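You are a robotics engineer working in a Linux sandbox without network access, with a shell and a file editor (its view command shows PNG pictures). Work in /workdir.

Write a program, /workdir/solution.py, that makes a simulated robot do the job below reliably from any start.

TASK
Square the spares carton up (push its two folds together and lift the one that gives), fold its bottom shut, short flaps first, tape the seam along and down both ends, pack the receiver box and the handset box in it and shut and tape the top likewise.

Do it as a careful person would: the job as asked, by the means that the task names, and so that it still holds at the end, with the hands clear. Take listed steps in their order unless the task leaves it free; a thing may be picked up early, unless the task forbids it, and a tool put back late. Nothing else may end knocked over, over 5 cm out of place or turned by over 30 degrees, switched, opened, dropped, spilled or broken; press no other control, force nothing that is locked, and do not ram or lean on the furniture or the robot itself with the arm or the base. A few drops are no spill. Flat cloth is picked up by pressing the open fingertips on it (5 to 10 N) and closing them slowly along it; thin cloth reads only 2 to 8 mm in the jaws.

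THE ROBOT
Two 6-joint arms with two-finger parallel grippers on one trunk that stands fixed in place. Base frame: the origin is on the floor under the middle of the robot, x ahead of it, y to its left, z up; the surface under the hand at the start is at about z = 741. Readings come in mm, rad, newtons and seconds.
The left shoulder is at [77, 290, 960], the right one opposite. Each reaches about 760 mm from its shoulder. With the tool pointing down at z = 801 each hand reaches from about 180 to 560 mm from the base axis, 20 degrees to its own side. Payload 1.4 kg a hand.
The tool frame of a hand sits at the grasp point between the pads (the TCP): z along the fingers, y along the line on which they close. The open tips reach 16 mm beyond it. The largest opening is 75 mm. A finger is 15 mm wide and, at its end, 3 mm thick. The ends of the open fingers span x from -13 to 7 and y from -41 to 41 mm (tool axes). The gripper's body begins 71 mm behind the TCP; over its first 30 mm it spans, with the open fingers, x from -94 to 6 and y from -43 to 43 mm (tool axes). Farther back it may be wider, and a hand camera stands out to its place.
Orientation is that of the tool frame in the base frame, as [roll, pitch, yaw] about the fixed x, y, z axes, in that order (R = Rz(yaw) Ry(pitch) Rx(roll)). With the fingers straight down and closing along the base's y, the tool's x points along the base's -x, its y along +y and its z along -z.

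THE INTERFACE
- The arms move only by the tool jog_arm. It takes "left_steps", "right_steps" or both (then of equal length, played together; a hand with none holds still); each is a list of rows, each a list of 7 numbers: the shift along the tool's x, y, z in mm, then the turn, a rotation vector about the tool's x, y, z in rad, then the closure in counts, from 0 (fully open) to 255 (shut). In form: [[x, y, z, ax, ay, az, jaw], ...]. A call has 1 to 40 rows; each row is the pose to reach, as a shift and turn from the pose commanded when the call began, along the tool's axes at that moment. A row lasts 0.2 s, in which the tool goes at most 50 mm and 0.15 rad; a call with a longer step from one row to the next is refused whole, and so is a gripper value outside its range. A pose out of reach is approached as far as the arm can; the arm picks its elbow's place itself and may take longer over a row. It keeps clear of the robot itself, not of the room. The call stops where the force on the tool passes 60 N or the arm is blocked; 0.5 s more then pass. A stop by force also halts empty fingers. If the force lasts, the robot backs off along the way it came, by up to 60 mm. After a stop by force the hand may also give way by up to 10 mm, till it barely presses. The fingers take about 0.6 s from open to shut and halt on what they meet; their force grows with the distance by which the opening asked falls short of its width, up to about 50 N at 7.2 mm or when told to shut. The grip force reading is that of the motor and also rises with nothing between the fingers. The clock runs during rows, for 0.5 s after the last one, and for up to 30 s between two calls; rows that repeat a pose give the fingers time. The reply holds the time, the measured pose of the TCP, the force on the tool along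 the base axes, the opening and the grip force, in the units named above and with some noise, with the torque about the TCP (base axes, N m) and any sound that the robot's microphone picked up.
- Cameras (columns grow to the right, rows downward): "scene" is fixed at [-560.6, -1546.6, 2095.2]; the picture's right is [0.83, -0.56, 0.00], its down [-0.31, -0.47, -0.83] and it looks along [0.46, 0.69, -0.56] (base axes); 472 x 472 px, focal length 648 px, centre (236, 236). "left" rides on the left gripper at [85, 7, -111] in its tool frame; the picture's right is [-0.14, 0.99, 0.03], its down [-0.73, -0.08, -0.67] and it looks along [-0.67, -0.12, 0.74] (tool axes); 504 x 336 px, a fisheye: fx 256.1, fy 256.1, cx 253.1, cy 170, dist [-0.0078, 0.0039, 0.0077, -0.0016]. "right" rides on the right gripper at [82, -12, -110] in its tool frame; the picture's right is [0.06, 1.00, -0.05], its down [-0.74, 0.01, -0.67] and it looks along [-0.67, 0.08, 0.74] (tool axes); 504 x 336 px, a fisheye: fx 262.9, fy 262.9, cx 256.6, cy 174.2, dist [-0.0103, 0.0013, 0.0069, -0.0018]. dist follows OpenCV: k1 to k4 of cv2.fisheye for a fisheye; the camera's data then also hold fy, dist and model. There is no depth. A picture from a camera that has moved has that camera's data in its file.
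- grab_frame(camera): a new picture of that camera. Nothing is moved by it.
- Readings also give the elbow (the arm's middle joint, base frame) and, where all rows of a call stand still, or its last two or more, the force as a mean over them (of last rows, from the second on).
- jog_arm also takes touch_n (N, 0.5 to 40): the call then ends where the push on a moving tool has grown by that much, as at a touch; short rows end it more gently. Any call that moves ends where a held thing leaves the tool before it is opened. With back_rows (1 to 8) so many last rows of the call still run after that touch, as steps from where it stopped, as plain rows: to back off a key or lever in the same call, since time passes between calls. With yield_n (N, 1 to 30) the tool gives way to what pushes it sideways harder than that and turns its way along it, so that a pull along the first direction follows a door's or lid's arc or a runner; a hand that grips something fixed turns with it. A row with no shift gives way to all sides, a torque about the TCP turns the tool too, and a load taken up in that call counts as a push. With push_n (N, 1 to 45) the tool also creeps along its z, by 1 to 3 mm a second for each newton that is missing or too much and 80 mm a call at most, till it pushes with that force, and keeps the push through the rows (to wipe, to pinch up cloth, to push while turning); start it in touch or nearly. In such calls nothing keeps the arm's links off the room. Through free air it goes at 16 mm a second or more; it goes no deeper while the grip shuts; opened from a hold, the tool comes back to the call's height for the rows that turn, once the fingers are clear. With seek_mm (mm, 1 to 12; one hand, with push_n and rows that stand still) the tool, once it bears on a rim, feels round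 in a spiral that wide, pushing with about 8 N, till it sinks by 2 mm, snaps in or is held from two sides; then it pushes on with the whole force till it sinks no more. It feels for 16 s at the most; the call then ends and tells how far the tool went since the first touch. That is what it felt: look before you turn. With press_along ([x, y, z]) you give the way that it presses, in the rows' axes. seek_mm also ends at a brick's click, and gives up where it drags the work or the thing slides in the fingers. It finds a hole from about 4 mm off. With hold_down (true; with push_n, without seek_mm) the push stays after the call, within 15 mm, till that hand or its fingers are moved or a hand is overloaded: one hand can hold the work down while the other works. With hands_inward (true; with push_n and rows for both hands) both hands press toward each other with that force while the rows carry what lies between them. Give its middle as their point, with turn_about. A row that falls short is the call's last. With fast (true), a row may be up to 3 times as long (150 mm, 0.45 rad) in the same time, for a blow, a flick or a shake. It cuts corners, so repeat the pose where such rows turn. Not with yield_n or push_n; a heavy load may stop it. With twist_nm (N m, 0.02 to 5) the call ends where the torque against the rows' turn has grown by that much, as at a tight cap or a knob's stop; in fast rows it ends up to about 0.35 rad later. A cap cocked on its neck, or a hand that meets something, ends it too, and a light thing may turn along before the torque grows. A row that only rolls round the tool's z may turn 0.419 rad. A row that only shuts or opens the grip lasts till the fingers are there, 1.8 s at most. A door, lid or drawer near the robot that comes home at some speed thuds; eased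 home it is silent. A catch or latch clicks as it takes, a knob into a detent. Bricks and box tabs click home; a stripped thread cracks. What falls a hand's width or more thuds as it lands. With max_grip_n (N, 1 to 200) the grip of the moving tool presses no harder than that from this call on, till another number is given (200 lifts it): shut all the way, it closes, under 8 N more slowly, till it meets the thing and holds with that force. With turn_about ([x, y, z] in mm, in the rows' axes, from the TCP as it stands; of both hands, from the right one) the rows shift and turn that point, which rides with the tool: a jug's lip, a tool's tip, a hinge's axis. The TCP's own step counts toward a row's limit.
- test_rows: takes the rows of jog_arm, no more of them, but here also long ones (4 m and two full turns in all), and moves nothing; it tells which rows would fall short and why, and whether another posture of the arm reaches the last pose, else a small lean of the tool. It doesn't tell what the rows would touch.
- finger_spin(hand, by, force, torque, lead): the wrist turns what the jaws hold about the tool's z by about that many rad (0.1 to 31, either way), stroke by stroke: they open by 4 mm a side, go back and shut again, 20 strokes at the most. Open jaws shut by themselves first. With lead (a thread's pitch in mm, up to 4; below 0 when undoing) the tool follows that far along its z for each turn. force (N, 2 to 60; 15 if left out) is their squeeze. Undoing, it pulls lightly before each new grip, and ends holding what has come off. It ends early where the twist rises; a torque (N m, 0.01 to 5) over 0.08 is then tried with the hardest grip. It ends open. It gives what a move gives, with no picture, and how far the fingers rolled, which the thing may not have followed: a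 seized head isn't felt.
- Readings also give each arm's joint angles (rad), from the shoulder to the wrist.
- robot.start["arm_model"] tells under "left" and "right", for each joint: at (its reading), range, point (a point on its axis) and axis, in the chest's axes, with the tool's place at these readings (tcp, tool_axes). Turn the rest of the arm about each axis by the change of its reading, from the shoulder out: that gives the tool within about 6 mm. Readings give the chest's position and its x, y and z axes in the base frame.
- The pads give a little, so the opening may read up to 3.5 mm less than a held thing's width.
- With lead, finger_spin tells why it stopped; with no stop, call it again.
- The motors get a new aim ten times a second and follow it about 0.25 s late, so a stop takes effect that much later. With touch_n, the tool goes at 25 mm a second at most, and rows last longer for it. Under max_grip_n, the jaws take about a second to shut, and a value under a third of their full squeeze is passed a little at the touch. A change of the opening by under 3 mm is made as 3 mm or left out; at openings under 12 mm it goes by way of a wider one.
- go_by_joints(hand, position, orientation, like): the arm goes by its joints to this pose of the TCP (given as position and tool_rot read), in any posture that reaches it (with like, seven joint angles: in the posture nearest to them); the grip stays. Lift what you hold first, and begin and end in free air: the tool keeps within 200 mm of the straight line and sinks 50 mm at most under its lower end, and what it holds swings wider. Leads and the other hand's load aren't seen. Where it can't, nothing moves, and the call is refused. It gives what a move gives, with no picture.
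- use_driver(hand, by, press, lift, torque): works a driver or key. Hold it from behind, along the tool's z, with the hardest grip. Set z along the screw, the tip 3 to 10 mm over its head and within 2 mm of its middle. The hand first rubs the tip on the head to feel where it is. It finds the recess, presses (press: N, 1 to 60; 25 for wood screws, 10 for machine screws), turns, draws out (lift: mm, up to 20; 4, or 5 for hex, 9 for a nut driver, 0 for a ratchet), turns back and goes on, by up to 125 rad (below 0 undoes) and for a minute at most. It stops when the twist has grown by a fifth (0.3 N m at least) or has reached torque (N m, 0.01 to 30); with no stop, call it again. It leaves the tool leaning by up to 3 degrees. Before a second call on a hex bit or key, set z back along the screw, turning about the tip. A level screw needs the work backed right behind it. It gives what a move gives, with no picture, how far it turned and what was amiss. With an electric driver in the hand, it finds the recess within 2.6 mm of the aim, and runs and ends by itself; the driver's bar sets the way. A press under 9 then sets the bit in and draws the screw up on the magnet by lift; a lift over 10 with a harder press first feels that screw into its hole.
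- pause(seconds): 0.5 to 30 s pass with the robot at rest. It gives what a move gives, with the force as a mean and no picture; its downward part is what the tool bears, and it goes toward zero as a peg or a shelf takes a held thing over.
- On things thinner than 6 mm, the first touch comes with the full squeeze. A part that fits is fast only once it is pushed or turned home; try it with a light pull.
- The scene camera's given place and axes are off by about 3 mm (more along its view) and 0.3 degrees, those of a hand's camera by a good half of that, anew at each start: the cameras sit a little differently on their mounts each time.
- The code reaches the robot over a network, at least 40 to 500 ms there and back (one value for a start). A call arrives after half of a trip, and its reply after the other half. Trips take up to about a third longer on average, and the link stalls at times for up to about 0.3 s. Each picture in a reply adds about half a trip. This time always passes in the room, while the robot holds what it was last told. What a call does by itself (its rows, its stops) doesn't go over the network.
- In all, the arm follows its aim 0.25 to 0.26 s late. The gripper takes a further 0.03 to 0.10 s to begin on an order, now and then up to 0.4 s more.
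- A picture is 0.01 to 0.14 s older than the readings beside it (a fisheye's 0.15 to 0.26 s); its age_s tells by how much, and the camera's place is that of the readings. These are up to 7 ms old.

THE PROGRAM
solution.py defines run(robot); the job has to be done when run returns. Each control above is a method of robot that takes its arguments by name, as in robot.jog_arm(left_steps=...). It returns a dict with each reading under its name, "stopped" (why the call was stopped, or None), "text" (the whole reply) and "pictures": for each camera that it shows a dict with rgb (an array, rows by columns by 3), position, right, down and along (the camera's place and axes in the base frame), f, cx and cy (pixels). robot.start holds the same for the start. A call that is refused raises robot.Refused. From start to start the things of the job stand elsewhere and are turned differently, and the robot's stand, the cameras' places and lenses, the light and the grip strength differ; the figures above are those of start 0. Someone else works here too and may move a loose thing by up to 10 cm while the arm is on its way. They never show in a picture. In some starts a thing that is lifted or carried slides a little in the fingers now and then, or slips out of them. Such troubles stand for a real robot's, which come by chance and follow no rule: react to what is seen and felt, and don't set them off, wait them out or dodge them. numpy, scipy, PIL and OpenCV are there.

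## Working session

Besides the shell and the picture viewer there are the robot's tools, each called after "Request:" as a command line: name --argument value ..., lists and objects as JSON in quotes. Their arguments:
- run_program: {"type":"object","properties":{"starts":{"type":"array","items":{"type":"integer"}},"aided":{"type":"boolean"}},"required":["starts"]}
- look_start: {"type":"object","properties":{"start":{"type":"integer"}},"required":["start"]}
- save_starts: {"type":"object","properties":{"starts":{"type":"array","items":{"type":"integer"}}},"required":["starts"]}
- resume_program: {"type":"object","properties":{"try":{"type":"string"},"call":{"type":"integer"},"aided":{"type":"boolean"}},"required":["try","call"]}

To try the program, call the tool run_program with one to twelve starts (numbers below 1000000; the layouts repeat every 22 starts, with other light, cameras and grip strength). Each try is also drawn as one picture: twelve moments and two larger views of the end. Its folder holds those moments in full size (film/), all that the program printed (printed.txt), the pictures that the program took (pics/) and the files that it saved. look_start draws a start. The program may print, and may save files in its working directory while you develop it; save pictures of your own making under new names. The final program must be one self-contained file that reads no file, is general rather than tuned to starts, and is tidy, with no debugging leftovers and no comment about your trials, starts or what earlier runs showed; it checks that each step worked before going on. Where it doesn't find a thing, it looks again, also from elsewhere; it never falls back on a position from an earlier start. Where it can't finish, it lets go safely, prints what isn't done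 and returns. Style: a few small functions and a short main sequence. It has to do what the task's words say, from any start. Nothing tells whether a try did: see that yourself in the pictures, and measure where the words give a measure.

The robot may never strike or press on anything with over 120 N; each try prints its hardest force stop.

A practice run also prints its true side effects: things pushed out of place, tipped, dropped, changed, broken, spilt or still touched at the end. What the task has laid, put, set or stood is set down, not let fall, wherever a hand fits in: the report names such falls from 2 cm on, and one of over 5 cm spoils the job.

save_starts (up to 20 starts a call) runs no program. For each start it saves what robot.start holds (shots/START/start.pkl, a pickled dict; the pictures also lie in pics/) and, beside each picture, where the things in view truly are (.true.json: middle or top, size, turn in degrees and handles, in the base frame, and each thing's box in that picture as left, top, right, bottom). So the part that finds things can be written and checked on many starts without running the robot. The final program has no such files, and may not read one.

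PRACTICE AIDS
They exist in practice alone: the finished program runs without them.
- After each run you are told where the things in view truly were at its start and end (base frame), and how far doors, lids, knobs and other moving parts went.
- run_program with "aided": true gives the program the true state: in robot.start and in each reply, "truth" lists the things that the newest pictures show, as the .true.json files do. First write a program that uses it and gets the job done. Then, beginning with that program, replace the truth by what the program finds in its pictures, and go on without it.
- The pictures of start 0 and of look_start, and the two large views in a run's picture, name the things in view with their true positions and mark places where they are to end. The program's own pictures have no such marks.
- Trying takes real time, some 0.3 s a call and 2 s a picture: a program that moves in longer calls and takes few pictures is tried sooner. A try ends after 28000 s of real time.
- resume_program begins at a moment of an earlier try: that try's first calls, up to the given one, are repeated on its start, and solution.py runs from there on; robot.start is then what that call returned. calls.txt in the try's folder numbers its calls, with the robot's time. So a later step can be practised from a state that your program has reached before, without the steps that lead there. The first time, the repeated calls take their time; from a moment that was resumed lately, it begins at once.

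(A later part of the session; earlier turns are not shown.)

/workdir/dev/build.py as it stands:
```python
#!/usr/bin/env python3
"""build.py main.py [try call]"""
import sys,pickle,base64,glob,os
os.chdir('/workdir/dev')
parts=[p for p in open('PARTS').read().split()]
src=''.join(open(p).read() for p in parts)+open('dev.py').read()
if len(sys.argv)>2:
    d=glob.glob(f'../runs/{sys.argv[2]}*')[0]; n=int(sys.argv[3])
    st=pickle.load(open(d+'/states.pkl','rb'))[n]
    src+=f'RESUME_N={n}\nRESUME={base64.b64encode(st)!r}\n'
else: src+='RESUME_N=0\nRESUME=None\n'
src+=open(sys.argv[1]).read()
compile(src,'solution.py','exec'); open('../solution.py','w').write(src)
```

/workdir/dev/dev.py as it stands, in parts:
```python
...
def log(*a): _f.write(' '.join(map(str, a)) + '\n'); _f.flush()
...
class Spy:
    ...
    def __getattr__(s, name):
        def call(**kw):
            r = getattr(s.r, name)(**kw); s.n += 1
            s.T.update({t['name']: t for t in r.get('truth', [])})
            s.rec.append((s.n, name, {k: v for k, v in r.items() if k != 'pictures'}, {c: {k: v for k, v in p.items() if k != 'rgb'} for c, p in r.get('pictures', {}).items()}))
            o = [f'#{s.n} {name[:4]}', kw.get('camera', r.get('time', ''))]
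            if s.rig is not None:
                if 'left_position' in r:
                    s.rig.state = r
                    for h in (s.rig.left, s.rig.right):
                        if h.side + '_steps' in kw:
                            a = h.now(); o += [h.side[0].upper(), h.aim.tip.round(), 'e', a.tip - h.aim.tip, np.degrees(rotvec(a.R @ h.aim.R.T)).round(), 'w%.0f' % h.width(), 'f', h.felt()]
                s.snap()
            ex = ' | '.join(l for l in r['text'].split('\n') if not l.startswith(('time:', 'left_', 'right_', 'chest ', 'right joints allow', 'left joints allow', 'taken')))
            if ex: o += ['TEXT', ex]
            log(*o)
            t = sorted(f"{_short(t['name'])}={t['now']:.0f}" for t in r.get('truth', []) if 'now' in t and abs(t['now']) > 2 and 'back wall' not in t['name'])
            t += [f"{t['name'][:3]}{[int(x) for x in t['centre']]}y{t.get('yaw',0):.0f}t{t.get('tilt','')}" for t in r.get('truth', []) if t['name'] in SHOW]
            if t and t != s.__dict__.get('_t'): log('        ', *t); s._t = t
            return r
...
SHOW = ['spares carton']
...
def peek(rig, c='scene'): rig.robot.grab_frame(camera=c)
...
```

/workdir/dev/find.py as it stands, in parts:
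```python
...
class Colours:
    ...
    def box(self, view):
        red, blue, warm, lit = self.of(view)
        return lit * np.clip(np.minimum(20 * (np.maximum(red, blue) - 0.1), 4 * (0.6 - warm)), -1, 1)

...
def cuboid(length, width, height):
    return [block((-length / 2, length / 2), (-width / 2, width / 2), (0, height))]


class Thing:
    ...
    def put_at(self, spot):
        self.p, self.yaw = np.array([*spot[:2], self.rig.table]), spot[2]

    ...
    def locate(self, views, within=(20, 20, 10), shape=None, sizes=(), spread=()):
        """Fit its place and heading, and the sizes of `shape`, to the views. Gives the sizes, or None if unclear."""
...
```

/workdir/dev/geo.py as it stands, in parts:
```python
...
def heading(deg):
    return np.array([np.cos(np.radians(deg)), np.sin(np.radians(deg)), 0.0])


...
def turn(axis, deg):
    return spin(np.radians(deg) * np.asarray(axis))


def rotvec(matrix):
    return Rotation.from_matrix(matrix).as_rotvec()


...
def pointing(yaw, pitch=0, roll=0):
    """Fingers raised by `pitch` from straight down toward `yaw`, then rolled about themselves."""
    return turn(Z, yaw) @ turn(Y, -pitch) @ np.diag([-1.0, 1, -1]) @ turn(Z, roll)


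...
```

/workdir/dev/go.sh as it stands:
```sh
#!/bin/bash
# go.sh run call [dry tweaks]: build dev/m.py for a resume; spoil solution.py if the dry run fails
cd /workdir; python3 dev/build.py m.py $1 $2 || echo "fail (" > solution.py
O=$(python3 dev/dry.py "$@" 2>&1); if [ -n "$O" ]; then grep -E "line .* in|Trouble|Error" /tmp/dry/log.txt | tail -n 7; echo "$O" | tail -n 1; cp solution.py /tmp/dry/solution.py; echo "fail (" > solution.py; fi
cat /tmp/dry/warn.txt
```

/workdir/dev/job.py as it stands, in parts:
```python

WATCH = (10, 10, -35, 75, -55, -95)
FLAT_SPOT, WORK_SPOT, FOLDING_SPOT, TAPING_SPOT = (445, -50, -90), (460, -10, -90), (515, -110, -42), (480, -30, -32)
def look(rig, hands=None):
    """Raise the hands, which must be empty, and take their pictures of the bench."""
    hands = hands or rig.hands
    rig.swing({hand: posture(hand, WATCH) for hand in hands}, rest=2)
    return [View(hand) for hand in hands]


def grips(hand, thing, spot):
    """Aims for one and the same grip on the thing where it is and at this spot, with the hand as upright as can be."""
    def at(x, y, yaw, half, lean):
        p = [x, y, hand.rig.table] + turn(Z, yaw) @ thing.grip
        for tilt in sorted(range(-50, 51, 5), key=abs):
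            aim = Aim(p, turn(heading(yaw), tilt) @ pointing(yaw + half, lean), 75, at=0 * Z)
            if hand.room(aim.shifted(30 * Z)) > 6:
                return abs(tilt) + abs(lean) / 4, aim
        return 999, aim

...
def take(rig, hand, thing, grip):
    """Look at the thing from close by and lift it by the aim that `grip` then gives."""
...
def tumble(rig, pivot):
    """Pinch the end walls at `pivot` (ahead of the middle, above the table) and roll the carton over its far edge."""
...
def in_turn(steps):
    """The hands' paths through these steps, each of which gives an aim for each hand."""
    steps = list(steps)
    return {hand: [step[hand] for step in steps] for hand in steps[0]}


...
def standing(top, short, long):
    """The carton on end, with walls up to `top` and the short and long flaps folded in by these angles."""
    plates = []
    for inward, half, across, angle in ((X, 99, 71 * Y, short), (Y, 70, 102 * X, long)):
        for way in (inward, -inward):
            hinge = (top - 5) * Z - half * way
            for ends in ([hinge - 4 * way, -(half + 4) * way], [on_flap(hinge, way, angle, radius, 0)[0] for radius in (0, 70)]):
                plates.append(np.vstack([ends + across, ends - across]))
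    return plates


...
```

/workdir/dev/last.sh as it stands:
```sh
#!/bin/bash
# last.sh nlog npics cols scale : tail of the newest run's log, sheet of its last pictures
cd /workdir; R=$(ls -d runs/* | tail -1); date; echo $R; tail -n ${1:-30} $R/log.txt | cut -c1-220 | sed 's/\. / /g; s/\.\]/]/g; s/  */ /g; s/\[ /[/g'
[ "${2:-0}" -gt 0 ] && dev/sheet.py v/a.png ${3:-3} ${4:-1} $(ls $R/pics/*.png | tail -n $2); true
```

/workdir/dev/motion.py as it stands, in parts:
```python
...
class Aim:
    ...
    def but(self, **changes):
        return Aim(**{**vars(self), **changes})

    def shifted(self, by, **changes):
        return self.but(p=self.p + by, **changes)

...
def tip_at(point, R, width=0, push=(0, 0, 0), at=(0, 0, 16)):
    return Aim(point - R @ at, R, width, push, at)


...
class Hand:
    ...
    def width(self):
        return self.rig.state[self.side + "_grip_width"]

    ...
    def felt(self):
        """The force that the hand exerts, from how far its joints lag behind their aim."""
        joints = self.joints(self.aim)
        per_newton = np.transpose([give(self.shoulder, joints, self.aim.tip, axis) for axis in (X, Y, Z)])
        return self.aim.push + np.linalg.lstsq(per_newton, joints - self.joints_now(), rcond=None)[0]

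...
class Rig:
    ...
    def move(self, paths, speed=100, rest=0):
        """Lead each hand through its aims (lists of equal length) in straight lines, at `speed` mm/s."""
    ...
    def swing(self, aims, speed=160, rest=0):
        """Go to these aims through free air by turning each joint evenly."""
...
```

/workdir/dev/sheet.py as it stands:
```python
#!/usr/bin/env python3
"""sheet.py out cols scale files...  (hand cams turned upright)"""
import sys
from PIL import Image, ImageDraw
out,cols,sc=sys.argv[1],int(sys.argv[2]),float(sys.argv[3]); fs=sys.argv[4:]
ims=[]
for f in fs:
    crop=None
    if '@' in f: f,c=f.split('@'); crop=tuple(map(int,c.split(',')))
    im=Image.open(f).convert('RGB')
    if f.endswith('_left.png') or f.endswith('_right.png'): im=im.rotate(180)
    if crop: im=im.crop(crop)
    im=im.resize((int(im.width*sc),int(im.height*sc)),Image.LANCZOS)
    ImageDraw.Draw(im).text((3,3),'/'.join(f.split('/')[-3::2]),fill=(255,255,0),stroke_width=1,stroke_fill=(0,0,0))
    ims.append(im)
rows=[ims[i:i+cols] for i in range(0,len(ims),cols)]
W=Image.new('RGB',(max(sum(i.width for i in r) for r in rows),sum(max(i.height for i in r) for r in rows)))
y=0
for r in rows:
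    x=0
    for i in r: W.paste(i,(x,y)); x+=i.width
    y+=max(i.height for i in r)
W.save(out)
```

```bash
cd /workdir && dev/last.sh 120 8 3 1
```

```text
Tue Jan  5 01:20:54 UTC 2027
runs/073_start18
#198 jog_ 481.0 L [445 198 1279] e [0.1 -0.3 -0.6] [0 0 0] w0 f [-0.3 0.2 0.1]
 bB=90 fB=90 lB=90 lW=90 rB=90 spa[446, -103, 856]y-31t90
#199 jog_ 487.5 R [612 -120 970] e [-0.6 1.3 -0.7] [0 -0 -0] w22 f [-0.7 -1.1 -0.2]
#200 jog_ 494.2 R [423 -538 952] e [-3.9 0.6 -3.3] [-0 1 0] w22 f [0.6 0.1 0.9]
 bB=90 lB=90 spa[446, -103, 856]y-31t90
#201 jog_ 496.5 R [483 -598 852] e [-2.9 -0.7 -2.6] [-0 1 0] w22 f [0.1 0.6 0.8]
 bB=90 lB=90 spa[446, -103, 856]y-31t90 blu[499, -550, 856]y56t3
#202 jog_ 498.2 R [483 -598 762] e [-3 -1.9 -2 ] [-1 1 -0] w22 f [-0 0.9 0.8]
 bB=90 lB=90 spa[446, -103, 856]y-31t90 blu[501, -553, 768]y57t2
#203 jog_ 499.4 R [483 -598 762] e [-1.1 -3.5 -1.1] [-1 0 0] w75 f [0.3 0.7 0.3]
 bB=90 lB=90 spa[446, -103, 856]y-31t90 blu[503, -555, 764]y58t0
#204 jog_ 501.7 R [483 -598 892] e [-1.6 -1 -1.5] [-0 1 -0] w75 f [0.3 0.3 0.3]
#205 jog_ 506.9 L [445 198 1279] e [0.2 -0.3 -0.6] [0 0 0] w0 f [-0.3 0.3 0.1] R [447 -185 1275] e [-1.1 -0.4 -1.5] [-0 0 -0] w0 f [0.1 0.3 0 ]
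 bB=90 fB=90 lB=90 rB=90 spa[446, -103, 856]y-31t90
#206 grab left
#207 grab right
 SEEN carton [482.5 -40.3] -31.8 clarity 0.86
#208 jog_ 512.8 L [446 25 970] e [0.5 -0.1 -2.3] [0 -0 -0] w0 f [-0.5 0.1 0.8] R [519 -106 970] e [-0.3 0.9 -1.3] [0 0 0] w0 f [-0.2 -0.2 0.4]
 bB=90 fB=90 lB=90 lW=90 rB=90 spa[446, -103, 856]y-31t90
#209 jog_ 519.3 L [496 56 970] e [-0.5 -0.3 0.3] [-0 0 -0] w0 f [0.2 0.3 -0.1] R [424 -76 970] e [0.2 -2 -1.7] [-1 -0 -0] w0 f [-0.4 0.5 0.5]
 bB=90 fB=90 lB=90 lW=90 rB=90 spa[386, -28, 856]y-81t90
#210 jog_ 524.8 L [445 198 1279] e [-0.8 -0.1 -2 ] [-0 1 0] w0 f [0.2 0 0.3] R [447 -185 1275] e [-2.4 0.2 2.1] [-0 -0 0] w0 f [1.2 1 0.2]
#211 grab left
#212 grab right
 bB=90 fB=90 lB=90 lW=90 rB=90 rW=90 spa[386, -28, 856]y-81t90
 SEEN carton [457 -15.4] -82.1 err [-0 1.6] -1.1 clarity 0.83
#213 jog_ 531.5 L [434 153 966] e [-0.6 -0.5 -0.9] [0 0 0] w75 f [-0.2 0.3 0.4] R [480 -184 966] e [0.3 0.6 -1.2] [0 0 -0] w75 f [-0.6 -0.5 0.5]
#214 grab left
#215 grab right
#216 jog_ 535.1 L [380 160 984] e [-0.3 0.6 -1.2] [0 0 0] w0 f [-0.4 0 -0.1] R [431 -205 984] e [-0.9 -0.5 -0.2] [-0 -0 0] w0 f [0.4 0.2 -0.1]
#217 jog_ 537.4 L [387 110 854] e [-2.9 -0.3 -2.3] [-0 1 -0] w0 f [0.3 0.2 0.2] R [424 -155 854] e [-1.5 -0 -2.7] [-0 1 0] w0 f [0.5 -0.3 0.2]
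#218 jog_ 538.9 L [391 81 854] e [0.1 0.3 -0.4] [-0 -0 -0] w0 f [-0.1 -0.1 -0.6] R [420 -126 854] e [0.2 -0.5 -2.9] [-0 0 -0] w0 f [-1.4 -0.9 0.4]
 bB=90 fB=90 lB=90 lW=90 rB=90 rW=90 spa[386, -29, 856]y-81t90
#219 jog_ 547.6 L [475 92 888] e [-2.4 -2.1 -1.1] [-0 1 -0] w0 f [-0.5 -4.6 -0.6] R [480 -116 888] e [-1.1 -1 -4 ] [-0 0 -0] w0 f [0.3 6.7 0.5]
 bB=90 fB=90 lB=90 lW=90 rB=90 rW=90 spa[485, -15, 900]y-87t157
#220 jog_ 549.8 L [491 94 861] e [0.4 -1.3 9.7] [-1 -1 -1] w0 f [-0.3 -5.5 -1.9] R [491 -114 861] e [-0.2 -0.7 10.9] [1 -1 1] w0 f [-0.9 6 -2.4]
 bB=90 fB=90 lB=90 lW=90 rB=90 rW=90 spa[503, -12, 886]y-89t149
#221 jog_ 551.7 L [491 124 861] e [-0.2 -0 -1.7] [0 0 0] w0 f [-0.1 0.1 0.3] R [491 -144 861] e [0.1 0.3 1.2] [0 -0 -0] w0 f [-1.7 -0.8 -0.6]
 bB=90 fB=90 lB=90 lW=90 rB=90 rW=90 spa[419, -13, 880]y-90t180
#222 jog_ 553.4 L [491 174 941] e [0 -0.1 -1.1] [0 0 -0] w0 f [1.8 -0.5 0.6] R [491 -194 941] e [-0.5 1 -1 ] [0 0 0] w0 f [-0.1 -0.5 0.1]
#223 grab scene
#224 jog_ 557.1 L [445 198 1279] e [-2.4 -0.1 2.3] [0 -0 0] w0 f [0.7 -0.9 -0.2] R [447 -185 1275] e [-1.2 0.7 1.3] [-0 -0 0] w0 f [0.3 0.3 0.2]
 spa[419, -13, 880]y-90t180
#225 grab left
#226 grab right
 SEEN carton [460 -10] -90.0 err [40.5 3 ] -0.3 clarity 0.28
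#227 jog_ 561.9 L [452 174 928] e [0.4 0.1 -0.2] [0 0 0] w0 f [0.1 -0.1 0.1] R [452 -194 928] e [-1.2 0.8 -1.5] [-0 0 -0] w0 f [-1 -0.7 0.5]
 fB=90 lW=90 rW=90 spa[419, -13, 880]y-90t180
#228 jog_ 564.0 L [452 124 798] e [-1.1 -1.2 -0.2] [-0 0 -0] w0 f [-0.1 0.7 0.1] R [452 -144 798] e [-1.2 1 -0.4] [0 -0 -0] w0 f [-1.5 -1.4 -0.2]
#229 jog_ 565.4 L [452 94 798] e [-0.2 0.6 0 ] [-0 0 -0] w0 f [0.1 -0.3 -0.2] R [452 -114 798] e [-1.2 -0.5 -1 ] [-0 -0 -0] w0 f [-0.3 -0 -0.2]
 fB=90 lW=90 rW=90 spa[420, -12, 880]y-90t180
#230 jog_ 574.2 L [449 94 846] e [-2.4 -0.7 -0.1] [-0 0 -0] w0 f [-0.5 -5.3 -0.8] R [449 -114 846] e [-1.1 1.2 -0.9] [0 -0 0] w0 f [-0.6 5.1 -0.4]
 fB=90 lW=90 rW=90 spa[385, -13, 917]y-89t155
#231 jog_ 576.4 L [449 94 831] e [-2 -0.3 -0.7] [-0 0 -0] w0 f [-0.5 -5.6 -0.9] R [449 -114 831] e [-2.5 1 -0.6] [-0 -0 0] w0 f [0.2 5.6 0.1]
 fB=90 lW=90 rW=90 spa[394, -12, 909]y-90t162
#232 jog_ 578.1 L [449 124 831] e [1.1 -0.3 -2.5] [0 0 0] w0 f [-0.1 0.3 0.3] R [449 -144 831] e [0.8 -0.3 0.1] [-0 -0 0] w0 f [2.4 1.1 0.9]
 fB=90 lW=90 rW=90 spa[431, -12, 880]y-90t180
#233 jog_ 579.8 L [449 174 911] e [0.6 0.3 -1.4] [0 0 0] w0 f [-2.7 0.9 -0.1] R [449 -194 911] e [-1.3 1.1 -1.2] [0 0 0] w0 f [-0.8 -0.8 0.1]
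#234 grab scene
#235 jog_ 584.1 L [445 198 1279] e [-1.2 -0.8 2.1] [0 -0 0] w0 f [-0.3 -0.1 -0.3] R [447 -185 1275] e [-0.3 0.5 0.7] [0 -0 0] w0 f [0 -0.1 -0 ]
 spa[431, -12, 880]y-90t180
#236 grab left
#237 grab right
 SEEN carton [400 -8.2] -90.9 err [-31 3.3] -0.9 clarity 0.37
```

View /workdir/v/a.png

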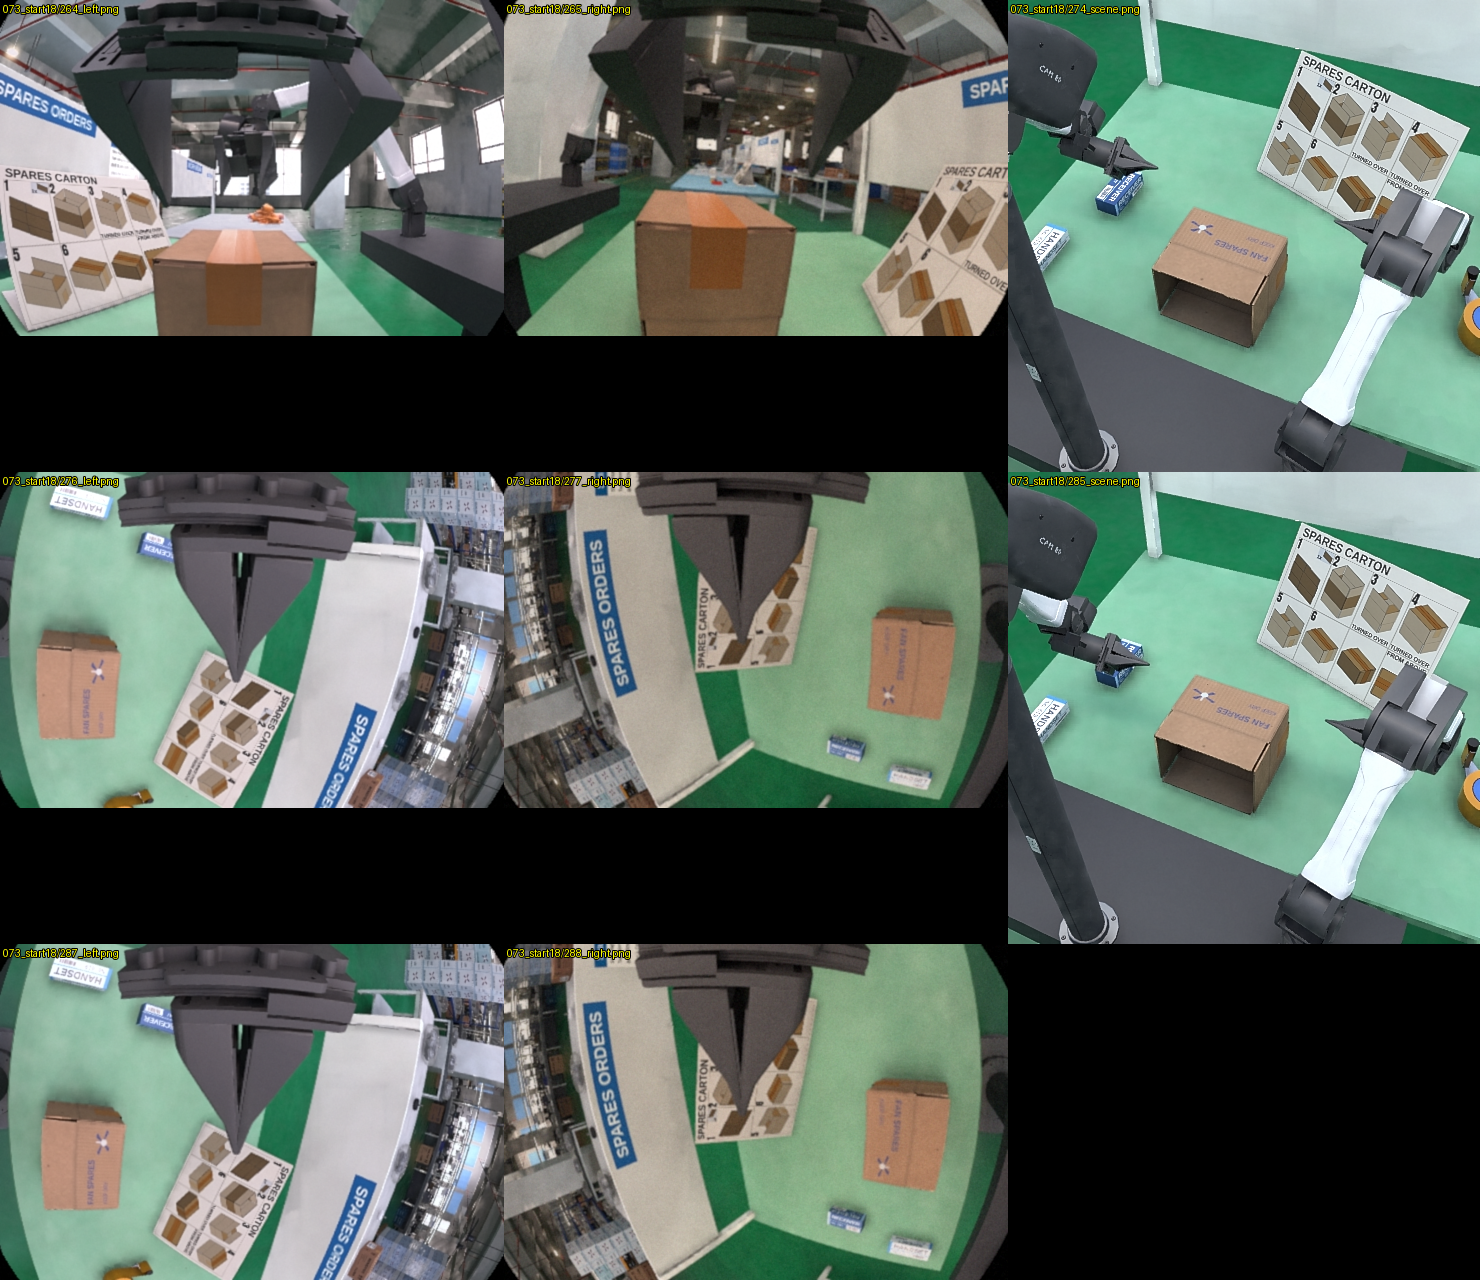

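```bash
cd /workdir && cat > dev/m.py <<'E'
def main(rig):
    L,Rh,c,g=rig.left,rig.right,rig.carton,rig.gun
    tumble(rig,(-52,140))
    c.locate(look(rig),(100,100,25))
    tumble(rig,(-8,88)); peek(rig)
    c.locate(look(rig),(100,100,25),lambda t:standing(t,0,0),[107],[10])
    def tips(along,up,f=0): return {h:tip_at(c.at(-along*h.sign,0,107+up),pointing(c.yaw+90-90*h.sign,40),50,-f*Z) for h in rig.hands}
    rig.swing(tips(70,110))
    rig.move(in_turn([tips(70,45),tips(110,38,1),tips(145,10,3)]),60,rest=5); peek(rig)
    rig.move(in_turn([tips(110,50),tips(110,110)]))
    c.locate(look(rig),(60,60,25),lambda a:standing(107,a,0),[-20],[30]); peek(rig)
E
dev/go.sh 073 213
```

```text
EASED 8 right tumble:rig.swing(tips(0, gap=80, up=130))
```

Request:
resume_program --try "073_start18" --call 213 --aided true

```text
start 18: the program ran to its end; ended at 611 s after 29 calls; force stops 0; side effects: none; picture: runs/074_start18/film.png
truly, at the start (base frame, mm): spares carton middle [400.0, -87.0, 737.0], turned -86.0 degrees; receiver box middle [541.0, 118.0, 754.0], turned 78.0 degrees; spares carton inside top [355.0, -90.0, 808.0], turned -86.0 degrees; handset box middle [370.0, 162.0, 751.0], turned 178.0 degrees; spares carton back wall middle [408.0, -227.0, 745.0], turned to 178.0 degrees (shut 90.0, open 0.0); spares carton back bottom flap middle [322.0, -232.0, 745.0], turned to 0.0 degrees (shut 90.0, open 0.0); spares carton front bottom flap middle [314.0, -93.0, 737.0], turned to 0.0 degrees (shut 90.0, open 0.0); spares carton left wall middle [398.0, -57.0, 743.0], turned to 2.0 degrees (shut 90.0, open 0.0); spares carton left bottom flap middle [316.0, -62.0, 743.0], turned to 0.0 degrees (shut 90.0, open 0.0);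 spares carton back top flap middle [494.0, -222.0, 745.0], turned to 0.0 degrees (shut 90.0, open 0.0); spares carton front top flap middle [486.0, -82.0, 737.0], turned to 0.0 degrees (shut 90.0, open 0.0); spares carton left top flap middle [480.0, -52.0, 743.0], turned to 0.0 degrees (shut 90.0, open 0.0); carton leaflet middle [798.0, -151.0, 868.0], turned -107.0 degrees
truly, at the end (base frame, mm): spares carton middle [534.0, -12.0, 787.0], turned -88.0 degrees; receiver box middle [556.0, 333.0, 754.0], turned 180.0 degrees; spares carton inside top [463.0, -15.0, 743.0], turned -88.0 degrees; handset box middle [324.0, 389.0, 751.0], turned -179.0 degrees; spares carton right top flap middle [467.0, -131.0, 867.0], turned to -24.1 degrees (shut 90.0, open 0.0); spares carton left top flap middle [458.0, 102.0, 866.0], turned to -24.9 degrees (shut 90.0, open 0.0); spares carton back top flap middle [391.0, -17.0, 874.0], turned to 0.1 degrees (shut 90.0, open 0.0)
truly, parts that move: spares carton back wall turns from 90 (shut) to 0 (open) degrees: 178 at the start, 90.1 to 178 on the way, 90.1 at the end; spares carton back bottom flap turns from 90 (shut) to 0 (open) degrees: 0 at the start, 0 to 90.3 on the way, 90.3 at the end; spares carton front bottom flap turns from 90 (shut) to 0 (open) degrees: 0 at the start, 0 to 90.3 on the way, 90.2 at the end; spares carton left wall turns from 90 (shut) to 0 (open) degrees: 2 at the start, 2 to 89.9 on the way, 89.9 at the end; spares carton left bottom flap turns from 90 (shut) to 0 (open) degrees: 0 at the start, 0 to 90 on the way, 89.9 at the end; spares carton back top flap turns from 90 (shut) to 0 (open) degrees: 0 at the start, -0.3 to 0.1 on the way, 0.1 at the end; spares carton front top flap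 turns from 90 (shut) to 0 (open) degrees: 0 at the start, 0 to 0.2 on the way, 0.2 at the end; spares carton left top flap turns from 90 (shut) to 0 (open) degrees: 0 at the start, -51.1 to 0.9 on the way, -24.9 at the end
```

```bash
cd /workdir && dev/last.sh 120 | cut -c1-150; R=$(ls -d runs/* | tail -1); dev/sheet.py v/a.png 3 1 $(ls $R/pics/*scene.png | tail -n 3)
```

```text
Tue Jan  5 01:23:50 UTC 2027
runs/074_start18
#214 jog_ 534.9 L [380 160 1006] e [-0.4 -0 -0.3] [0 -0 0] w0 f [0 -0.1 0.2] R [431 -205 1006] e [0.6 -0.4 0.4] [-0 -0 0] w0 f [0.3 0.3 -0.1]
 bB=90 fB=90 lB=90 lW=90 rB=90 spa[386, -28, 856]y-81t90
#215 jog_ 537.1 L [387 110 876] e [-0.8 0.3 -1.2] [-0 0 0] w0 f [-0.2 0.1 -0.3] R [424 -155 876] e [-1.4 -0 -2.8] [-0 -0 -0] w0 f [-1.3 -1 0.8]
#216 jog_ 538.6 L [391 81 876] e [0.4 0.1 0.5] [0 0 0] w0 f [0.3 -0.4 0.6] R [420 -126 876] e [0.5 -0.7 -2.7] [-0 -0 -0] w0 f [-0.4 -0.3 0.2]
 bB=90 fB=90 lB=90 lW=90 rB=90 spa[386, -29, 856]y-81t90
#217 jog_ 547.4 L [494 92 894] e [-1.6 -1.8 -0.5] [-0 0 -0] w0 f [0.1 -5.2 -0.1] R [499 -116 894] e [0 -0.4 -2.5] [-0 -0 -0] w0 f [-0.8 5.9 0.1]
 bB=90 fB=90 lB=90 lW=90 rB=90 spa[477, -16, 910]y-87t176
#218 jog_ 549.6 L [513 94 861] e [0.1 -0.8 -0.1] [0 0 0] w0 f [0.1 -5.7 0.3] R [513 -114 861] e [-1.2 -0.1 0.2] [0 -0 0] w0 f [0.1 6.1 -0.1]
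 bB=90 fB=90 lB=90 lW=90 rB=90 spa[496, -11, 881]y-89t180
#219 jog_ 551.5 L [513 124 861] e [1.2 -0.5 -2.6] [0 0 0] w0 f [-0.5 0.4 0 ] R [513 -144 861] e [0.2 0 0.6] [-0 0 0] w0 f [1.9 0.6 0.7]
 bB=90 fB=90 lB=90 lW=90 rB=90 spa[496, -11, 880]y-89t180
#220 jog_ 553.2 L [513 174 941] e [-0.4 0.1 -1.6] [0 0 -0] w0 f [2.8 -0.9 0.8] R [513 -194 941] e [-0.9 0.3 -5.8] [-0 1 -0] w0 f [-2.3 -0.7 0.6]
#221 jog_ 556.7 L [445 198 1279] e [-0.5 0.4 1.3] [-0 -0 0] w0 f [-0.1 -0.5 -0.3] R [447 -185 1275] e [-0.9 0.3 2.6] [0 -0 0] w0 f [0.9 0.5 0.1]
 spa[496, -11, 880]y-89t180
#222 grab left
#223 grab right
 SEEN carton [461.8 -9.9] -90.5 clarity 0.83
#224 jog_ 561.4 L [456 174 954] e [0.6 0.3 -0.1] [0 -0 -0] w0 f [-0.1 -0.1 0.2] R [452 -194 954] e [-0.2 0.9 -1.1] [-0 0 0] w0 f [-0.4 -0.5 0.5]
 bB=90 fB=90 lB=90 lW=90 rB=90 rW=90 spa[496, -11, 880]y-89t180
#225 jog_ 563.5 L [455 124 824] e [-1.2 -1.6 0.2] [0 -0 0] w0 f [-1.2 1.6 -0.4] R [453 -144 824] e [-0.5 0.5 -0.3] [0 0 0] w0 f [0.8 0.2 0.3]
#226 jog_ 565.0 L [455 94 824] e [-0.5 0.5 -0.3] [0 0 0] w0 f [-0.6 0.3 -0.5] R [453 -114 824] e [-0.3 -0.5 -2.4] [-0 0 -0] w0 f [-0.3 -0.2 0 ]
 bB=90 fB=90 lB=90 lW=90 rB=90 rW=90 spa[498, -11, 880]y-89t180
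#227 jog_ 573.8 L [472 94 852] e [-1.6 -1.5 -0.9] [-0 -0 -0] w0 f [-0.1 -5.2 -0.1] R [472 -114 852] e [3.2 0.5 0.2] [0 -1 0] w0 f [-1.1 5.2 -0.7]
 bB=90 fB=90 lB=90 lW=90 rB=90 rW=90 spa[535, -10, 813]y-87t96
#228 jog_ 575.9 L [475 94 831] e [-0.8 -0.9 0.4] [-0 -0 -0] w0 f [-1.1 -5.1 -1.4] R [475 -114 831] e [2.2 1.1 1.3] [-0 -1 0] w0 f [-0.3 5.3 -0.1]
 bB=90 fB=90 lB=90 lW=90 rB=90 rW=90 spa[535, -10, 788]y-88t90
#229 jog_ 577.7 L [475 124 831] e [0.8 0.1 -1.7] [0 0 0] w0 f [-0.5 0.2 -0.1] R [475 -144 831] e [-0.3 0 0.6] [-0 -0 0] w0 f [1.1 0.4 0.4]
 bB=90 fB=90 lB=90 lW=90 rB=90 rW=90 spa[536, -10, 787]y-88t90
#230 jog_ 579.8 L [475 174 911] e [2.2 1.2 0.1] [0 -1 0] w0 f [-1.6 0.1 -0.1] R [475 -194 911] e [-0.7 0.6 -0.3] [0 0 -0] w0 f [-2.7 -1.1 0.4]
#231 grab scene
 lW=90 rB=90 rW=90 spa[536, -10, 787]y-88t90
#232 jog_ 584.2 L [445 198 1279] e [0.9 -0.2 -0.2] [0 -0 -0] w0 f [-0.1 0.2 0.3] R [447 -185 1275] e [-0.2 0.4 1 ] [0 0 -0] w0 f [0.1 -0 -0 ]
 spa[536, -10, 787]y-88t90
#233 grab left
#234 grab right
 SEEN carton [466.6 -12.3] -88.5 err [2.6 0.2] -0.7 clarity 0.54
 SIZES [102.6]
#235 jog_ 593.8 L [465 58 953] e [0.7 -1.1 -1.6] [0 -0 -0] w51 f [-0.3 0.2 0.7] R [468 -82 953] e [0.3 0.2 -1.5] [-0 -0 0] w51 f [-0.2 -0.3 0.5]
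 bB=90 fB=90 lB=90 lW=90 rB=90 rW=90 spa[536, -10, 787]y-88t90
#236 jog_ 598.5 L [463 133 853] e [-1 -17.8 11 ] [-4 -0 -1] w51 f [0.5 2.9 -4.6] R [470 -157 853] e [-2 20.2 9.6] [4 -0 1] w51 f [0 -3.9 -3.9]
 bB=90 fB=90 lB=90 lT=-51 lW=90 rB=90 rT=-50 rW=90 spa[535, -10, 787]y-88t90
#237 grab scene
#238 jog_ 600.8 L [464 98 953] e [-2.3 -0.6 -2.1] [-0 0 0] w51 f [-0.1 0.6 0.6] R [470 -122 953] e [-1.4 0.4 -1.8] [0 0 0] w51 f [-0.1 -0.6 0.5]
 bB=90 fB=90 lB=90 lT=-25 lW=90 rB=90 rT=-24 rW=90 spa[534, -12, 787]y-88t90
#239 jog_ 607.6 L [445 198 1279] e [-2.3 -0.2 2.6] [-0 -0 -0] w0 f [1.3 -0.8 0 ] R [447 -185 1275] e [-1.7 -0.5 0.8] [0 0 0] w0 f [0.8 0.7 -0.1]
 lT=-25 rT=-24 spa[534, -12, 787]y-88t90
#240 grab left
#241 grab right
 SEEN carton [463.6 -16.1] -89.0 err [1.1 -1.6] -1.0 clarity 0.42
 SIZES [9.9]
#242 grab scene
```

View /workdir/v/a.png

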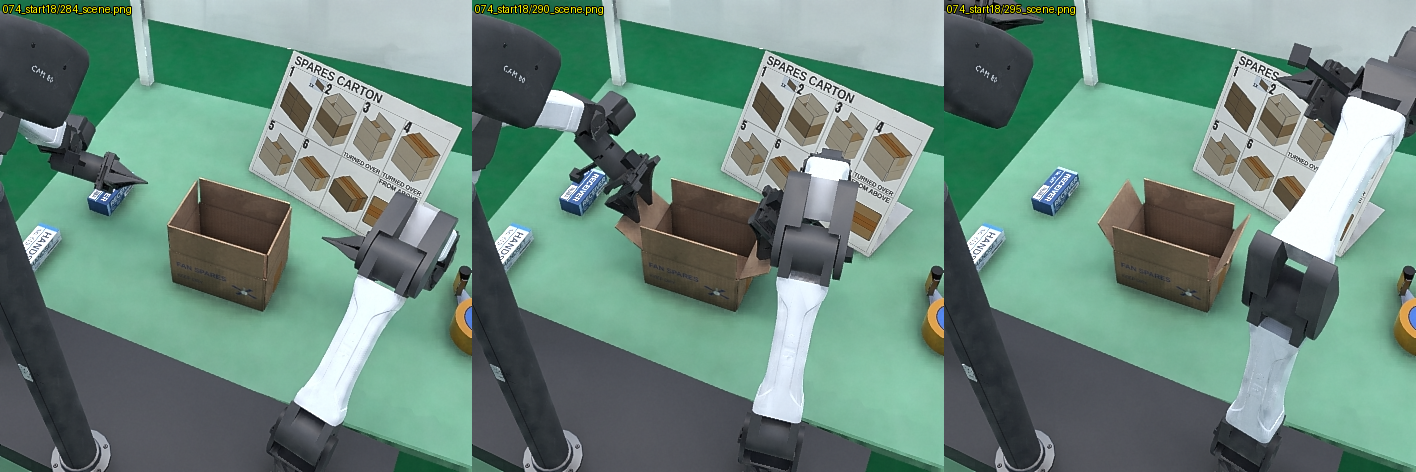

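```bash
cd /workdir && python3 - <<'E'
s=open('dev/job.py').read()
s=s.replace('''    plates = []
    for inward, half''','''    plates = cuboid(200, 140, 6) if top == UPRIGHT else []
    for inward, half''')
s=s.replace("WATCH = (","BOTTOM_UP, UPRIGHT = 173, 104\nWATCH = (")
s+='''

def spread_short_flaps(rig):
    """Bend the short flaps outward, so that a hand fits into the carton."""
    carton = rig.carton

    def tips(along, up, force=0):
        return {hand: tip_at(carton.at(-along * hand.sign, 0, UPRIGHT + up), pointing(carton.yaw + 90 - 90 * hand.sign, 40),
                             50, -force * (Z + hand.sign * heading(carton.yaw))) for hand in rig.hands}

    rig.swing(tips(70, 110))
    rig.move(in_turn([tips(70, 45), tips(110, 38, 2), tips(140, 15, 3)]), 60, rest=5)
    rig.move(in_turn([tips(110, 50), tips(110, 110)]))


def pack(rig, box, side):
    """Lay the box along the near (-1) or the far (1) wall, with the hand leaning away from that wall."""
    left, carton = rig.left, rig.carton
    take(rig, left, box, lambda: grips(left, box, WORK_SPOT)[0])
    rig.move({left: left.aim.shifted(120 * Z)})
    carton.locate(look(rig, [rig.right]))
    spot = (*carton.at(-6, 29 * side)[:2], carton.yaw)
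    level = grips(left, box, spot)[1].but(width=box.squeeze)
    inside = level.shifted(12 * Z, R=turn(heading(carton.yaw), 15 * side) @ level.R)
    way = [level.but(p=carton.at(-6, 0, 240)), level.but(p=carton.at(-6, 0, 150)),
           inside.shifted(inside.R @ (-45 * Z)), inside]
    rig.swing({left: way[0]}); peek(rig)
    rig.move({left: way[1:3]}, 60)
    rig.move({left: way[3]}, 60); peek(rig); peek(rig, 'left')
    left.weight, width = 0, left.width() + 9
    rig.move({left: inside.but(width=width)}, rest=3); peek(rig, 'left')
    rig.move({left: [aim.but(width=width) for aim in way[::-1]]}, 60)
    box.put_at(spot)
'''
open('dev/job.py','w').write(s)
s=open('dev/dev.py').read()
s=s.replace("and abs(t['now']) > 2 and","and abs(t['now']) > 2 and not (abs(t['now'] - 90) < 1 and 'top' not in t['name']) and")
s=s.replace("""'e', a.tip - h.aim.tip, np.degrees(rotvec(a.R @ h.aim.R.T)).round(), 'w%.0f' % h.width(), 'f', h.felt()]""","""'e', (a.tip - h.aim.tip).round().astype(int), 'w%.0f' % h.width()] + (['f', h.felt().round().astype(int)] if abs(h.felt()).max() > 2 else [])""")
open('dev/dev.py','w').write(s)
E
cat > dev/m.py <<'E'
SHOW+=['receiver box','handset box']
def main(rig):
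    L,Rh,c,g=rig.left,rig.right,rig.carton,rig.gun
    c.solids=standing(UPRIGHT,-25,0)
    for b in rig.boxes: b.grip=(0,0,30); log(b.name,b.p,b.yaw)
    for b,s in zip(rig.boxes,(-1,1)): pack(rig,b,s)
    c.locate(look(rig))
E
dev/go.sh 074 241
```

```text
EASED 8 left pack:rig.move({left: left.aim.shifted(120 * Z)})
EASED 12 left pack:rig.swing({left: way[0]}); peek(rig)
EASED 6 left pack:rig.move({left: way[1:3]}, 60)
EASED 2 left pack:rig.move({left: way[3]}, 60); peek(rig); peek(rig,
EASED 2 left pack:rig.move({left: inside.but(width=width)}, rest=3);
EASED 12 left pack:rig.move({left: [aim.but(width=width) for aim in w
```

Request:
resume_program --try "074_start18" --call 241 --aided true

```text
start 18: the program ran to its end; ended at 679 s after 37 calls; force stops 0; side effects: sp receiver broken; picture: runs/075_start18/film.png
truly, at the start (base frame, mm): spares carton middle [400.0, -87.0, 737.0], turned -86.0 degrees; receiver box middle [541.0, 118.0, 754.0], turned 78.0 degrees; spares carton inside top [355.0, -90.0, 808.0], turned -86.0 degrees; handset box middle [370.0, 162.0, 751.0], turned 178.0 degrees; spares carton back wall middle [408.0, -227.0, 745.0], turned to 178.0 degrees (shut 90.0, open 0.0); spares carton back bottom flap middle [322.0, -232.0, 745.0], turned to 0.0 degrees (shut 90.0, open 0.0); spares carton front bottom flap middle [314.0, -93.0, 737.0], turned to 0.0 degrees (shut 90.0, open 0.0); spares carton left wall middle [398.0, -57.0, 743.0], turned to 2.0 degrees (shut 90.0, open 0.0); spares carton left bottom flap middle [316.0, -62.0, 743.0], turned to 0.0 degrees (shut 90.0, open 0.0); spares carton back top flap middle [494.0, -222.0, 745.0], turned to 0.0 degrees (shut 90.0, open 0.0); spares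 carton front top flap middle [486.0, -82.0, 737.0], turned to 0.0 degrees (shut 90.0, open 0.0); spares carton left top flap middle [480.0, -52.0, 743.0], turned to 0.0 degrees (shut 90.0, open 0.0); carton leaflet middle [798.0, -151.0, 868.0], turned -107.0 degrees
truly, at the end (base frame, mm): spares carton middle [532.0, 2.0, 787.0], turned -86.0 degrees; receiver box middle [429.0, -12.0, 761.0], turned 94.0 degrees; spares carton inside top [461.0, -3.0, 743.0], turned -86.0 degrees; handset box middle [497.0, -6.0, 758.0], turned 90.0 degrees; spares carton right top flap middle [469.0, -119.0, 867.0], turned to -24.1 degrees (shut 90.0, open 0.0); spares carton left top flap middle [452.0, 114.0, 866.0], turned to -25.0 degrees (shut 90.0, open 0.0)
truly, parts that move: spares carton back wall turns from 90 (shut) to 0 (open) degrees: 178 at the start, 90.1 to 178 on the way, 90.1 at the end; spares carton back bottom flap turns from 90 (shut) to 0 (open) degrees: 0 at the start, 0 to 90.3 on the way, 90.2 at the end; spares carton front bottom flap turns from 90 (shut) to 0 (open) degrees: 0 at the start, 0 to 90.3 on the way, 90.2 at the end; spares carton left wall turns from 90 (shut) to 0 (open) degrees: 2 at the start, 2 to 89.9 on the way, 89.9 at the end; spares carton left bottom flap turns from 90 (shut) to 0 (open) degrees: 0 at the start, 0 to 90 on the way, 89.9 at the end; spares carton back top flap turns from 90 (shut) to 0 (open) degrees: 0 at the start, 0 to 0.1 on the way, 0.1 at the end; spares carton front top flap turns from 90 (shut) to 0 (open) degrees: 0 at the start, 0 to 0.2 on the way, 0.2 at the end; spares carton left top flap turns from 90 (shut) to 0 (open) degrees: 0 at the start, -51.1 to 0.9 on the way, -25 at the end
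```

```bash
cd /workdir && dev/last.sh 120 14 4 0.8 | cut -c1-150
```

```text
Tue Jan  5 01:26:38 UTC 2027
runs/075_start18
receiver box [560 330 734.1] 0
handset box [330 390 734.1] 0
#242 jog_ 612.8 L [560 330 896] e [2 0 1] w75
 lT=-25 rT=-24 spa[534, -12, 787]y-88t90 rec[556, 333, 754]y180t0 han[324, 389, 751]y-179t0
#243 grab left
 SEEN receiver box [556 334.1] -1.1 err [0 1.1] -1.1 clarity 0.87
#244 jog_ 615.5 L [556 334 766] e [1 1 1] w75
#245 jog_ 617.9 L [556 334 766] e [0 0 0] w48 TEXT heard: crack
#246 jog_ 619.6 L [556 334 856] e [-2 0 -4] w48
 lT=-25 rT=-24 spa[534, -12, 787]y-88t90 rec[552, 333, 840]y180t1 han[324, 389, 751]y-179t0
#247 jog_ 621.6 L [556 334 976] e [-1 0 -4] w48
 lT=-25 rT=-24 spa[534, -12, 787]y-88t90 rec[553, 333, 960]y180t7 han[324, 389, 751]y-179t0
#248 jog_ 623.5 R [447 -185 1275] e [-2 0 1] w0
#249 grab right
 SEEN carton [463.2 -13.3] -89.4 clarity 0.82
#250 jog_ 628.0 L [463 -7 976] e [-1 -1 2] w48
 lT=-25 rT=-24 spa[534, -12, 787]y-88t90 rec[460, -17, 965]y91t10 han[324, 389, 751]y-179t0
#251 grab scene
#252 jog_ 631.7 L [446 0 821] e [0 0 3] w48
 lT=-25 rT=-24 spa[534, -12, 787]y-88t90 rec[444, -6, 810]y91t11 han[324, 389, 751]y-179t0
#253 jog_ 633.1 L [434 -8 778] e [1 -1 2] w48
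 lT=-25 rT=-24 spa[534, -3, 787]y-87t90 rec[433, -16, 767]y91t12 han[324, 389, 751]y-179t0
#254 grab scene
#255 grab left
#256 jog_ 635.0 L [434 -8 778] e [0 -1 1] w57
 lT=-25 rT=-24 spa[534, -3, 787]y-87t90 rec[432, -16, 761]y91t0 han[324, 389, 751]y-179t0
#257 grab left
#258 jog_ 639.8 L [463 -7 976] e [-1 0 4] w57
 lT=-25 rT=-24 spa[534, -3, 787]y-87t90 rec[432, -15, 761]y91t0 han[324, 389, 751]y-179t0
#259 jog_ 644.1 L [330 390 896] e [1 0 -1] w74
#260 grab left
 SEEN handset box [328 393.2] -0.1 err [4 4.2] -1.1 clarity 0.90
#261 jog_ 646.8 L [328 393 766] e [-2 1 -1] w74
#262 jog_ 648.9 L [328 393 766] e [-4 1 -2] w48
#263 jog_ 650.5 L [328 393 856] e [-1 1 1] w48
 lT=-25 rT=-24 spa[534, -3, 787]y-87t90 rec[432, -15, 761]y91t0 han[326, 390, 843]y-179t0
#264 jog_ 652.6 L [328 393 976] e [-1 0 1] w48
 lT=-25 rT=-24 spa[534, -3, 787]y-87t90 rec[432, -15, 761]y91t0 han[323, 389, 963]y-179t0
#265 jog_ 654.5 R [447 -185 1275] e [-2 0 1] w0
#266 grab right
 SEEN carton [463.6 -4.4] -88.8 err [1.6 1.6] -1.6 clarity 0.82
#267 jog_ 659.0 L [464 2 976] e [-1 -1 4] w48
 lT=-25 rT=-24 spa[534, -3, 787]y-87t90 rec[432, -15, 761]y91t0 han[460, -10, 972]y90t19
#268 grab scene
 lT=-25 rT=-24 spa[534, -3, 787]y-87t90 rec[432, -15, 761]y91t0 han[460, -11, 972]y90t19
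#269 jog_ 662.9 L [481 10 821] e [1 0 -1] w48
 lT=-25 rT=-24 spa[534, -3, 787]y-87t90 rec[432, -15, 761]y91t0 han[484, 2, 811]y89t18
#270 jog_ 664.4 L [493 2 778] e [2 -2 5] w48
 lT=-26 rT=-24 spa[534, -3, 787]y-87t90 rec[432, -15, 761]y91t0 han[498, -10, 775]y89t19
#271 grab scene
#272 grab left
 lT=-26 rT=-24 spa[534, -3, 787]y-87t90 rec[432, -15, 761]y91t0 han[498, -10, 776]y89t19
#273 jog_ 666.3 L [493 2 778] e [4 -4 6] w57
 lT=-26 rT=-24 spa[535, -3, 787]y-87t90 rec[433, -15, 761]y91t0 han[499, -11, 758]y89t0
#274 grab left
#275 jog_ 671.2 L [464 2 976] e [0 0 3] w57
 lT=-25 rT=-24 spa[532, 2, 787]y-86t90 rec[429, -12, 761]y94t0 han[497, -6, 758]y90t0
#276 jog_ 678.1 L [445 198 1279] e [1 0 -1] w0 R [447 -185 1275] e [-2 0 1] w0
#277 grab left
#278 grab right
 SEEN carton [461.8 -1.1] -86.9 err [1.8 1.4] -0.8 clarity 0.82
```

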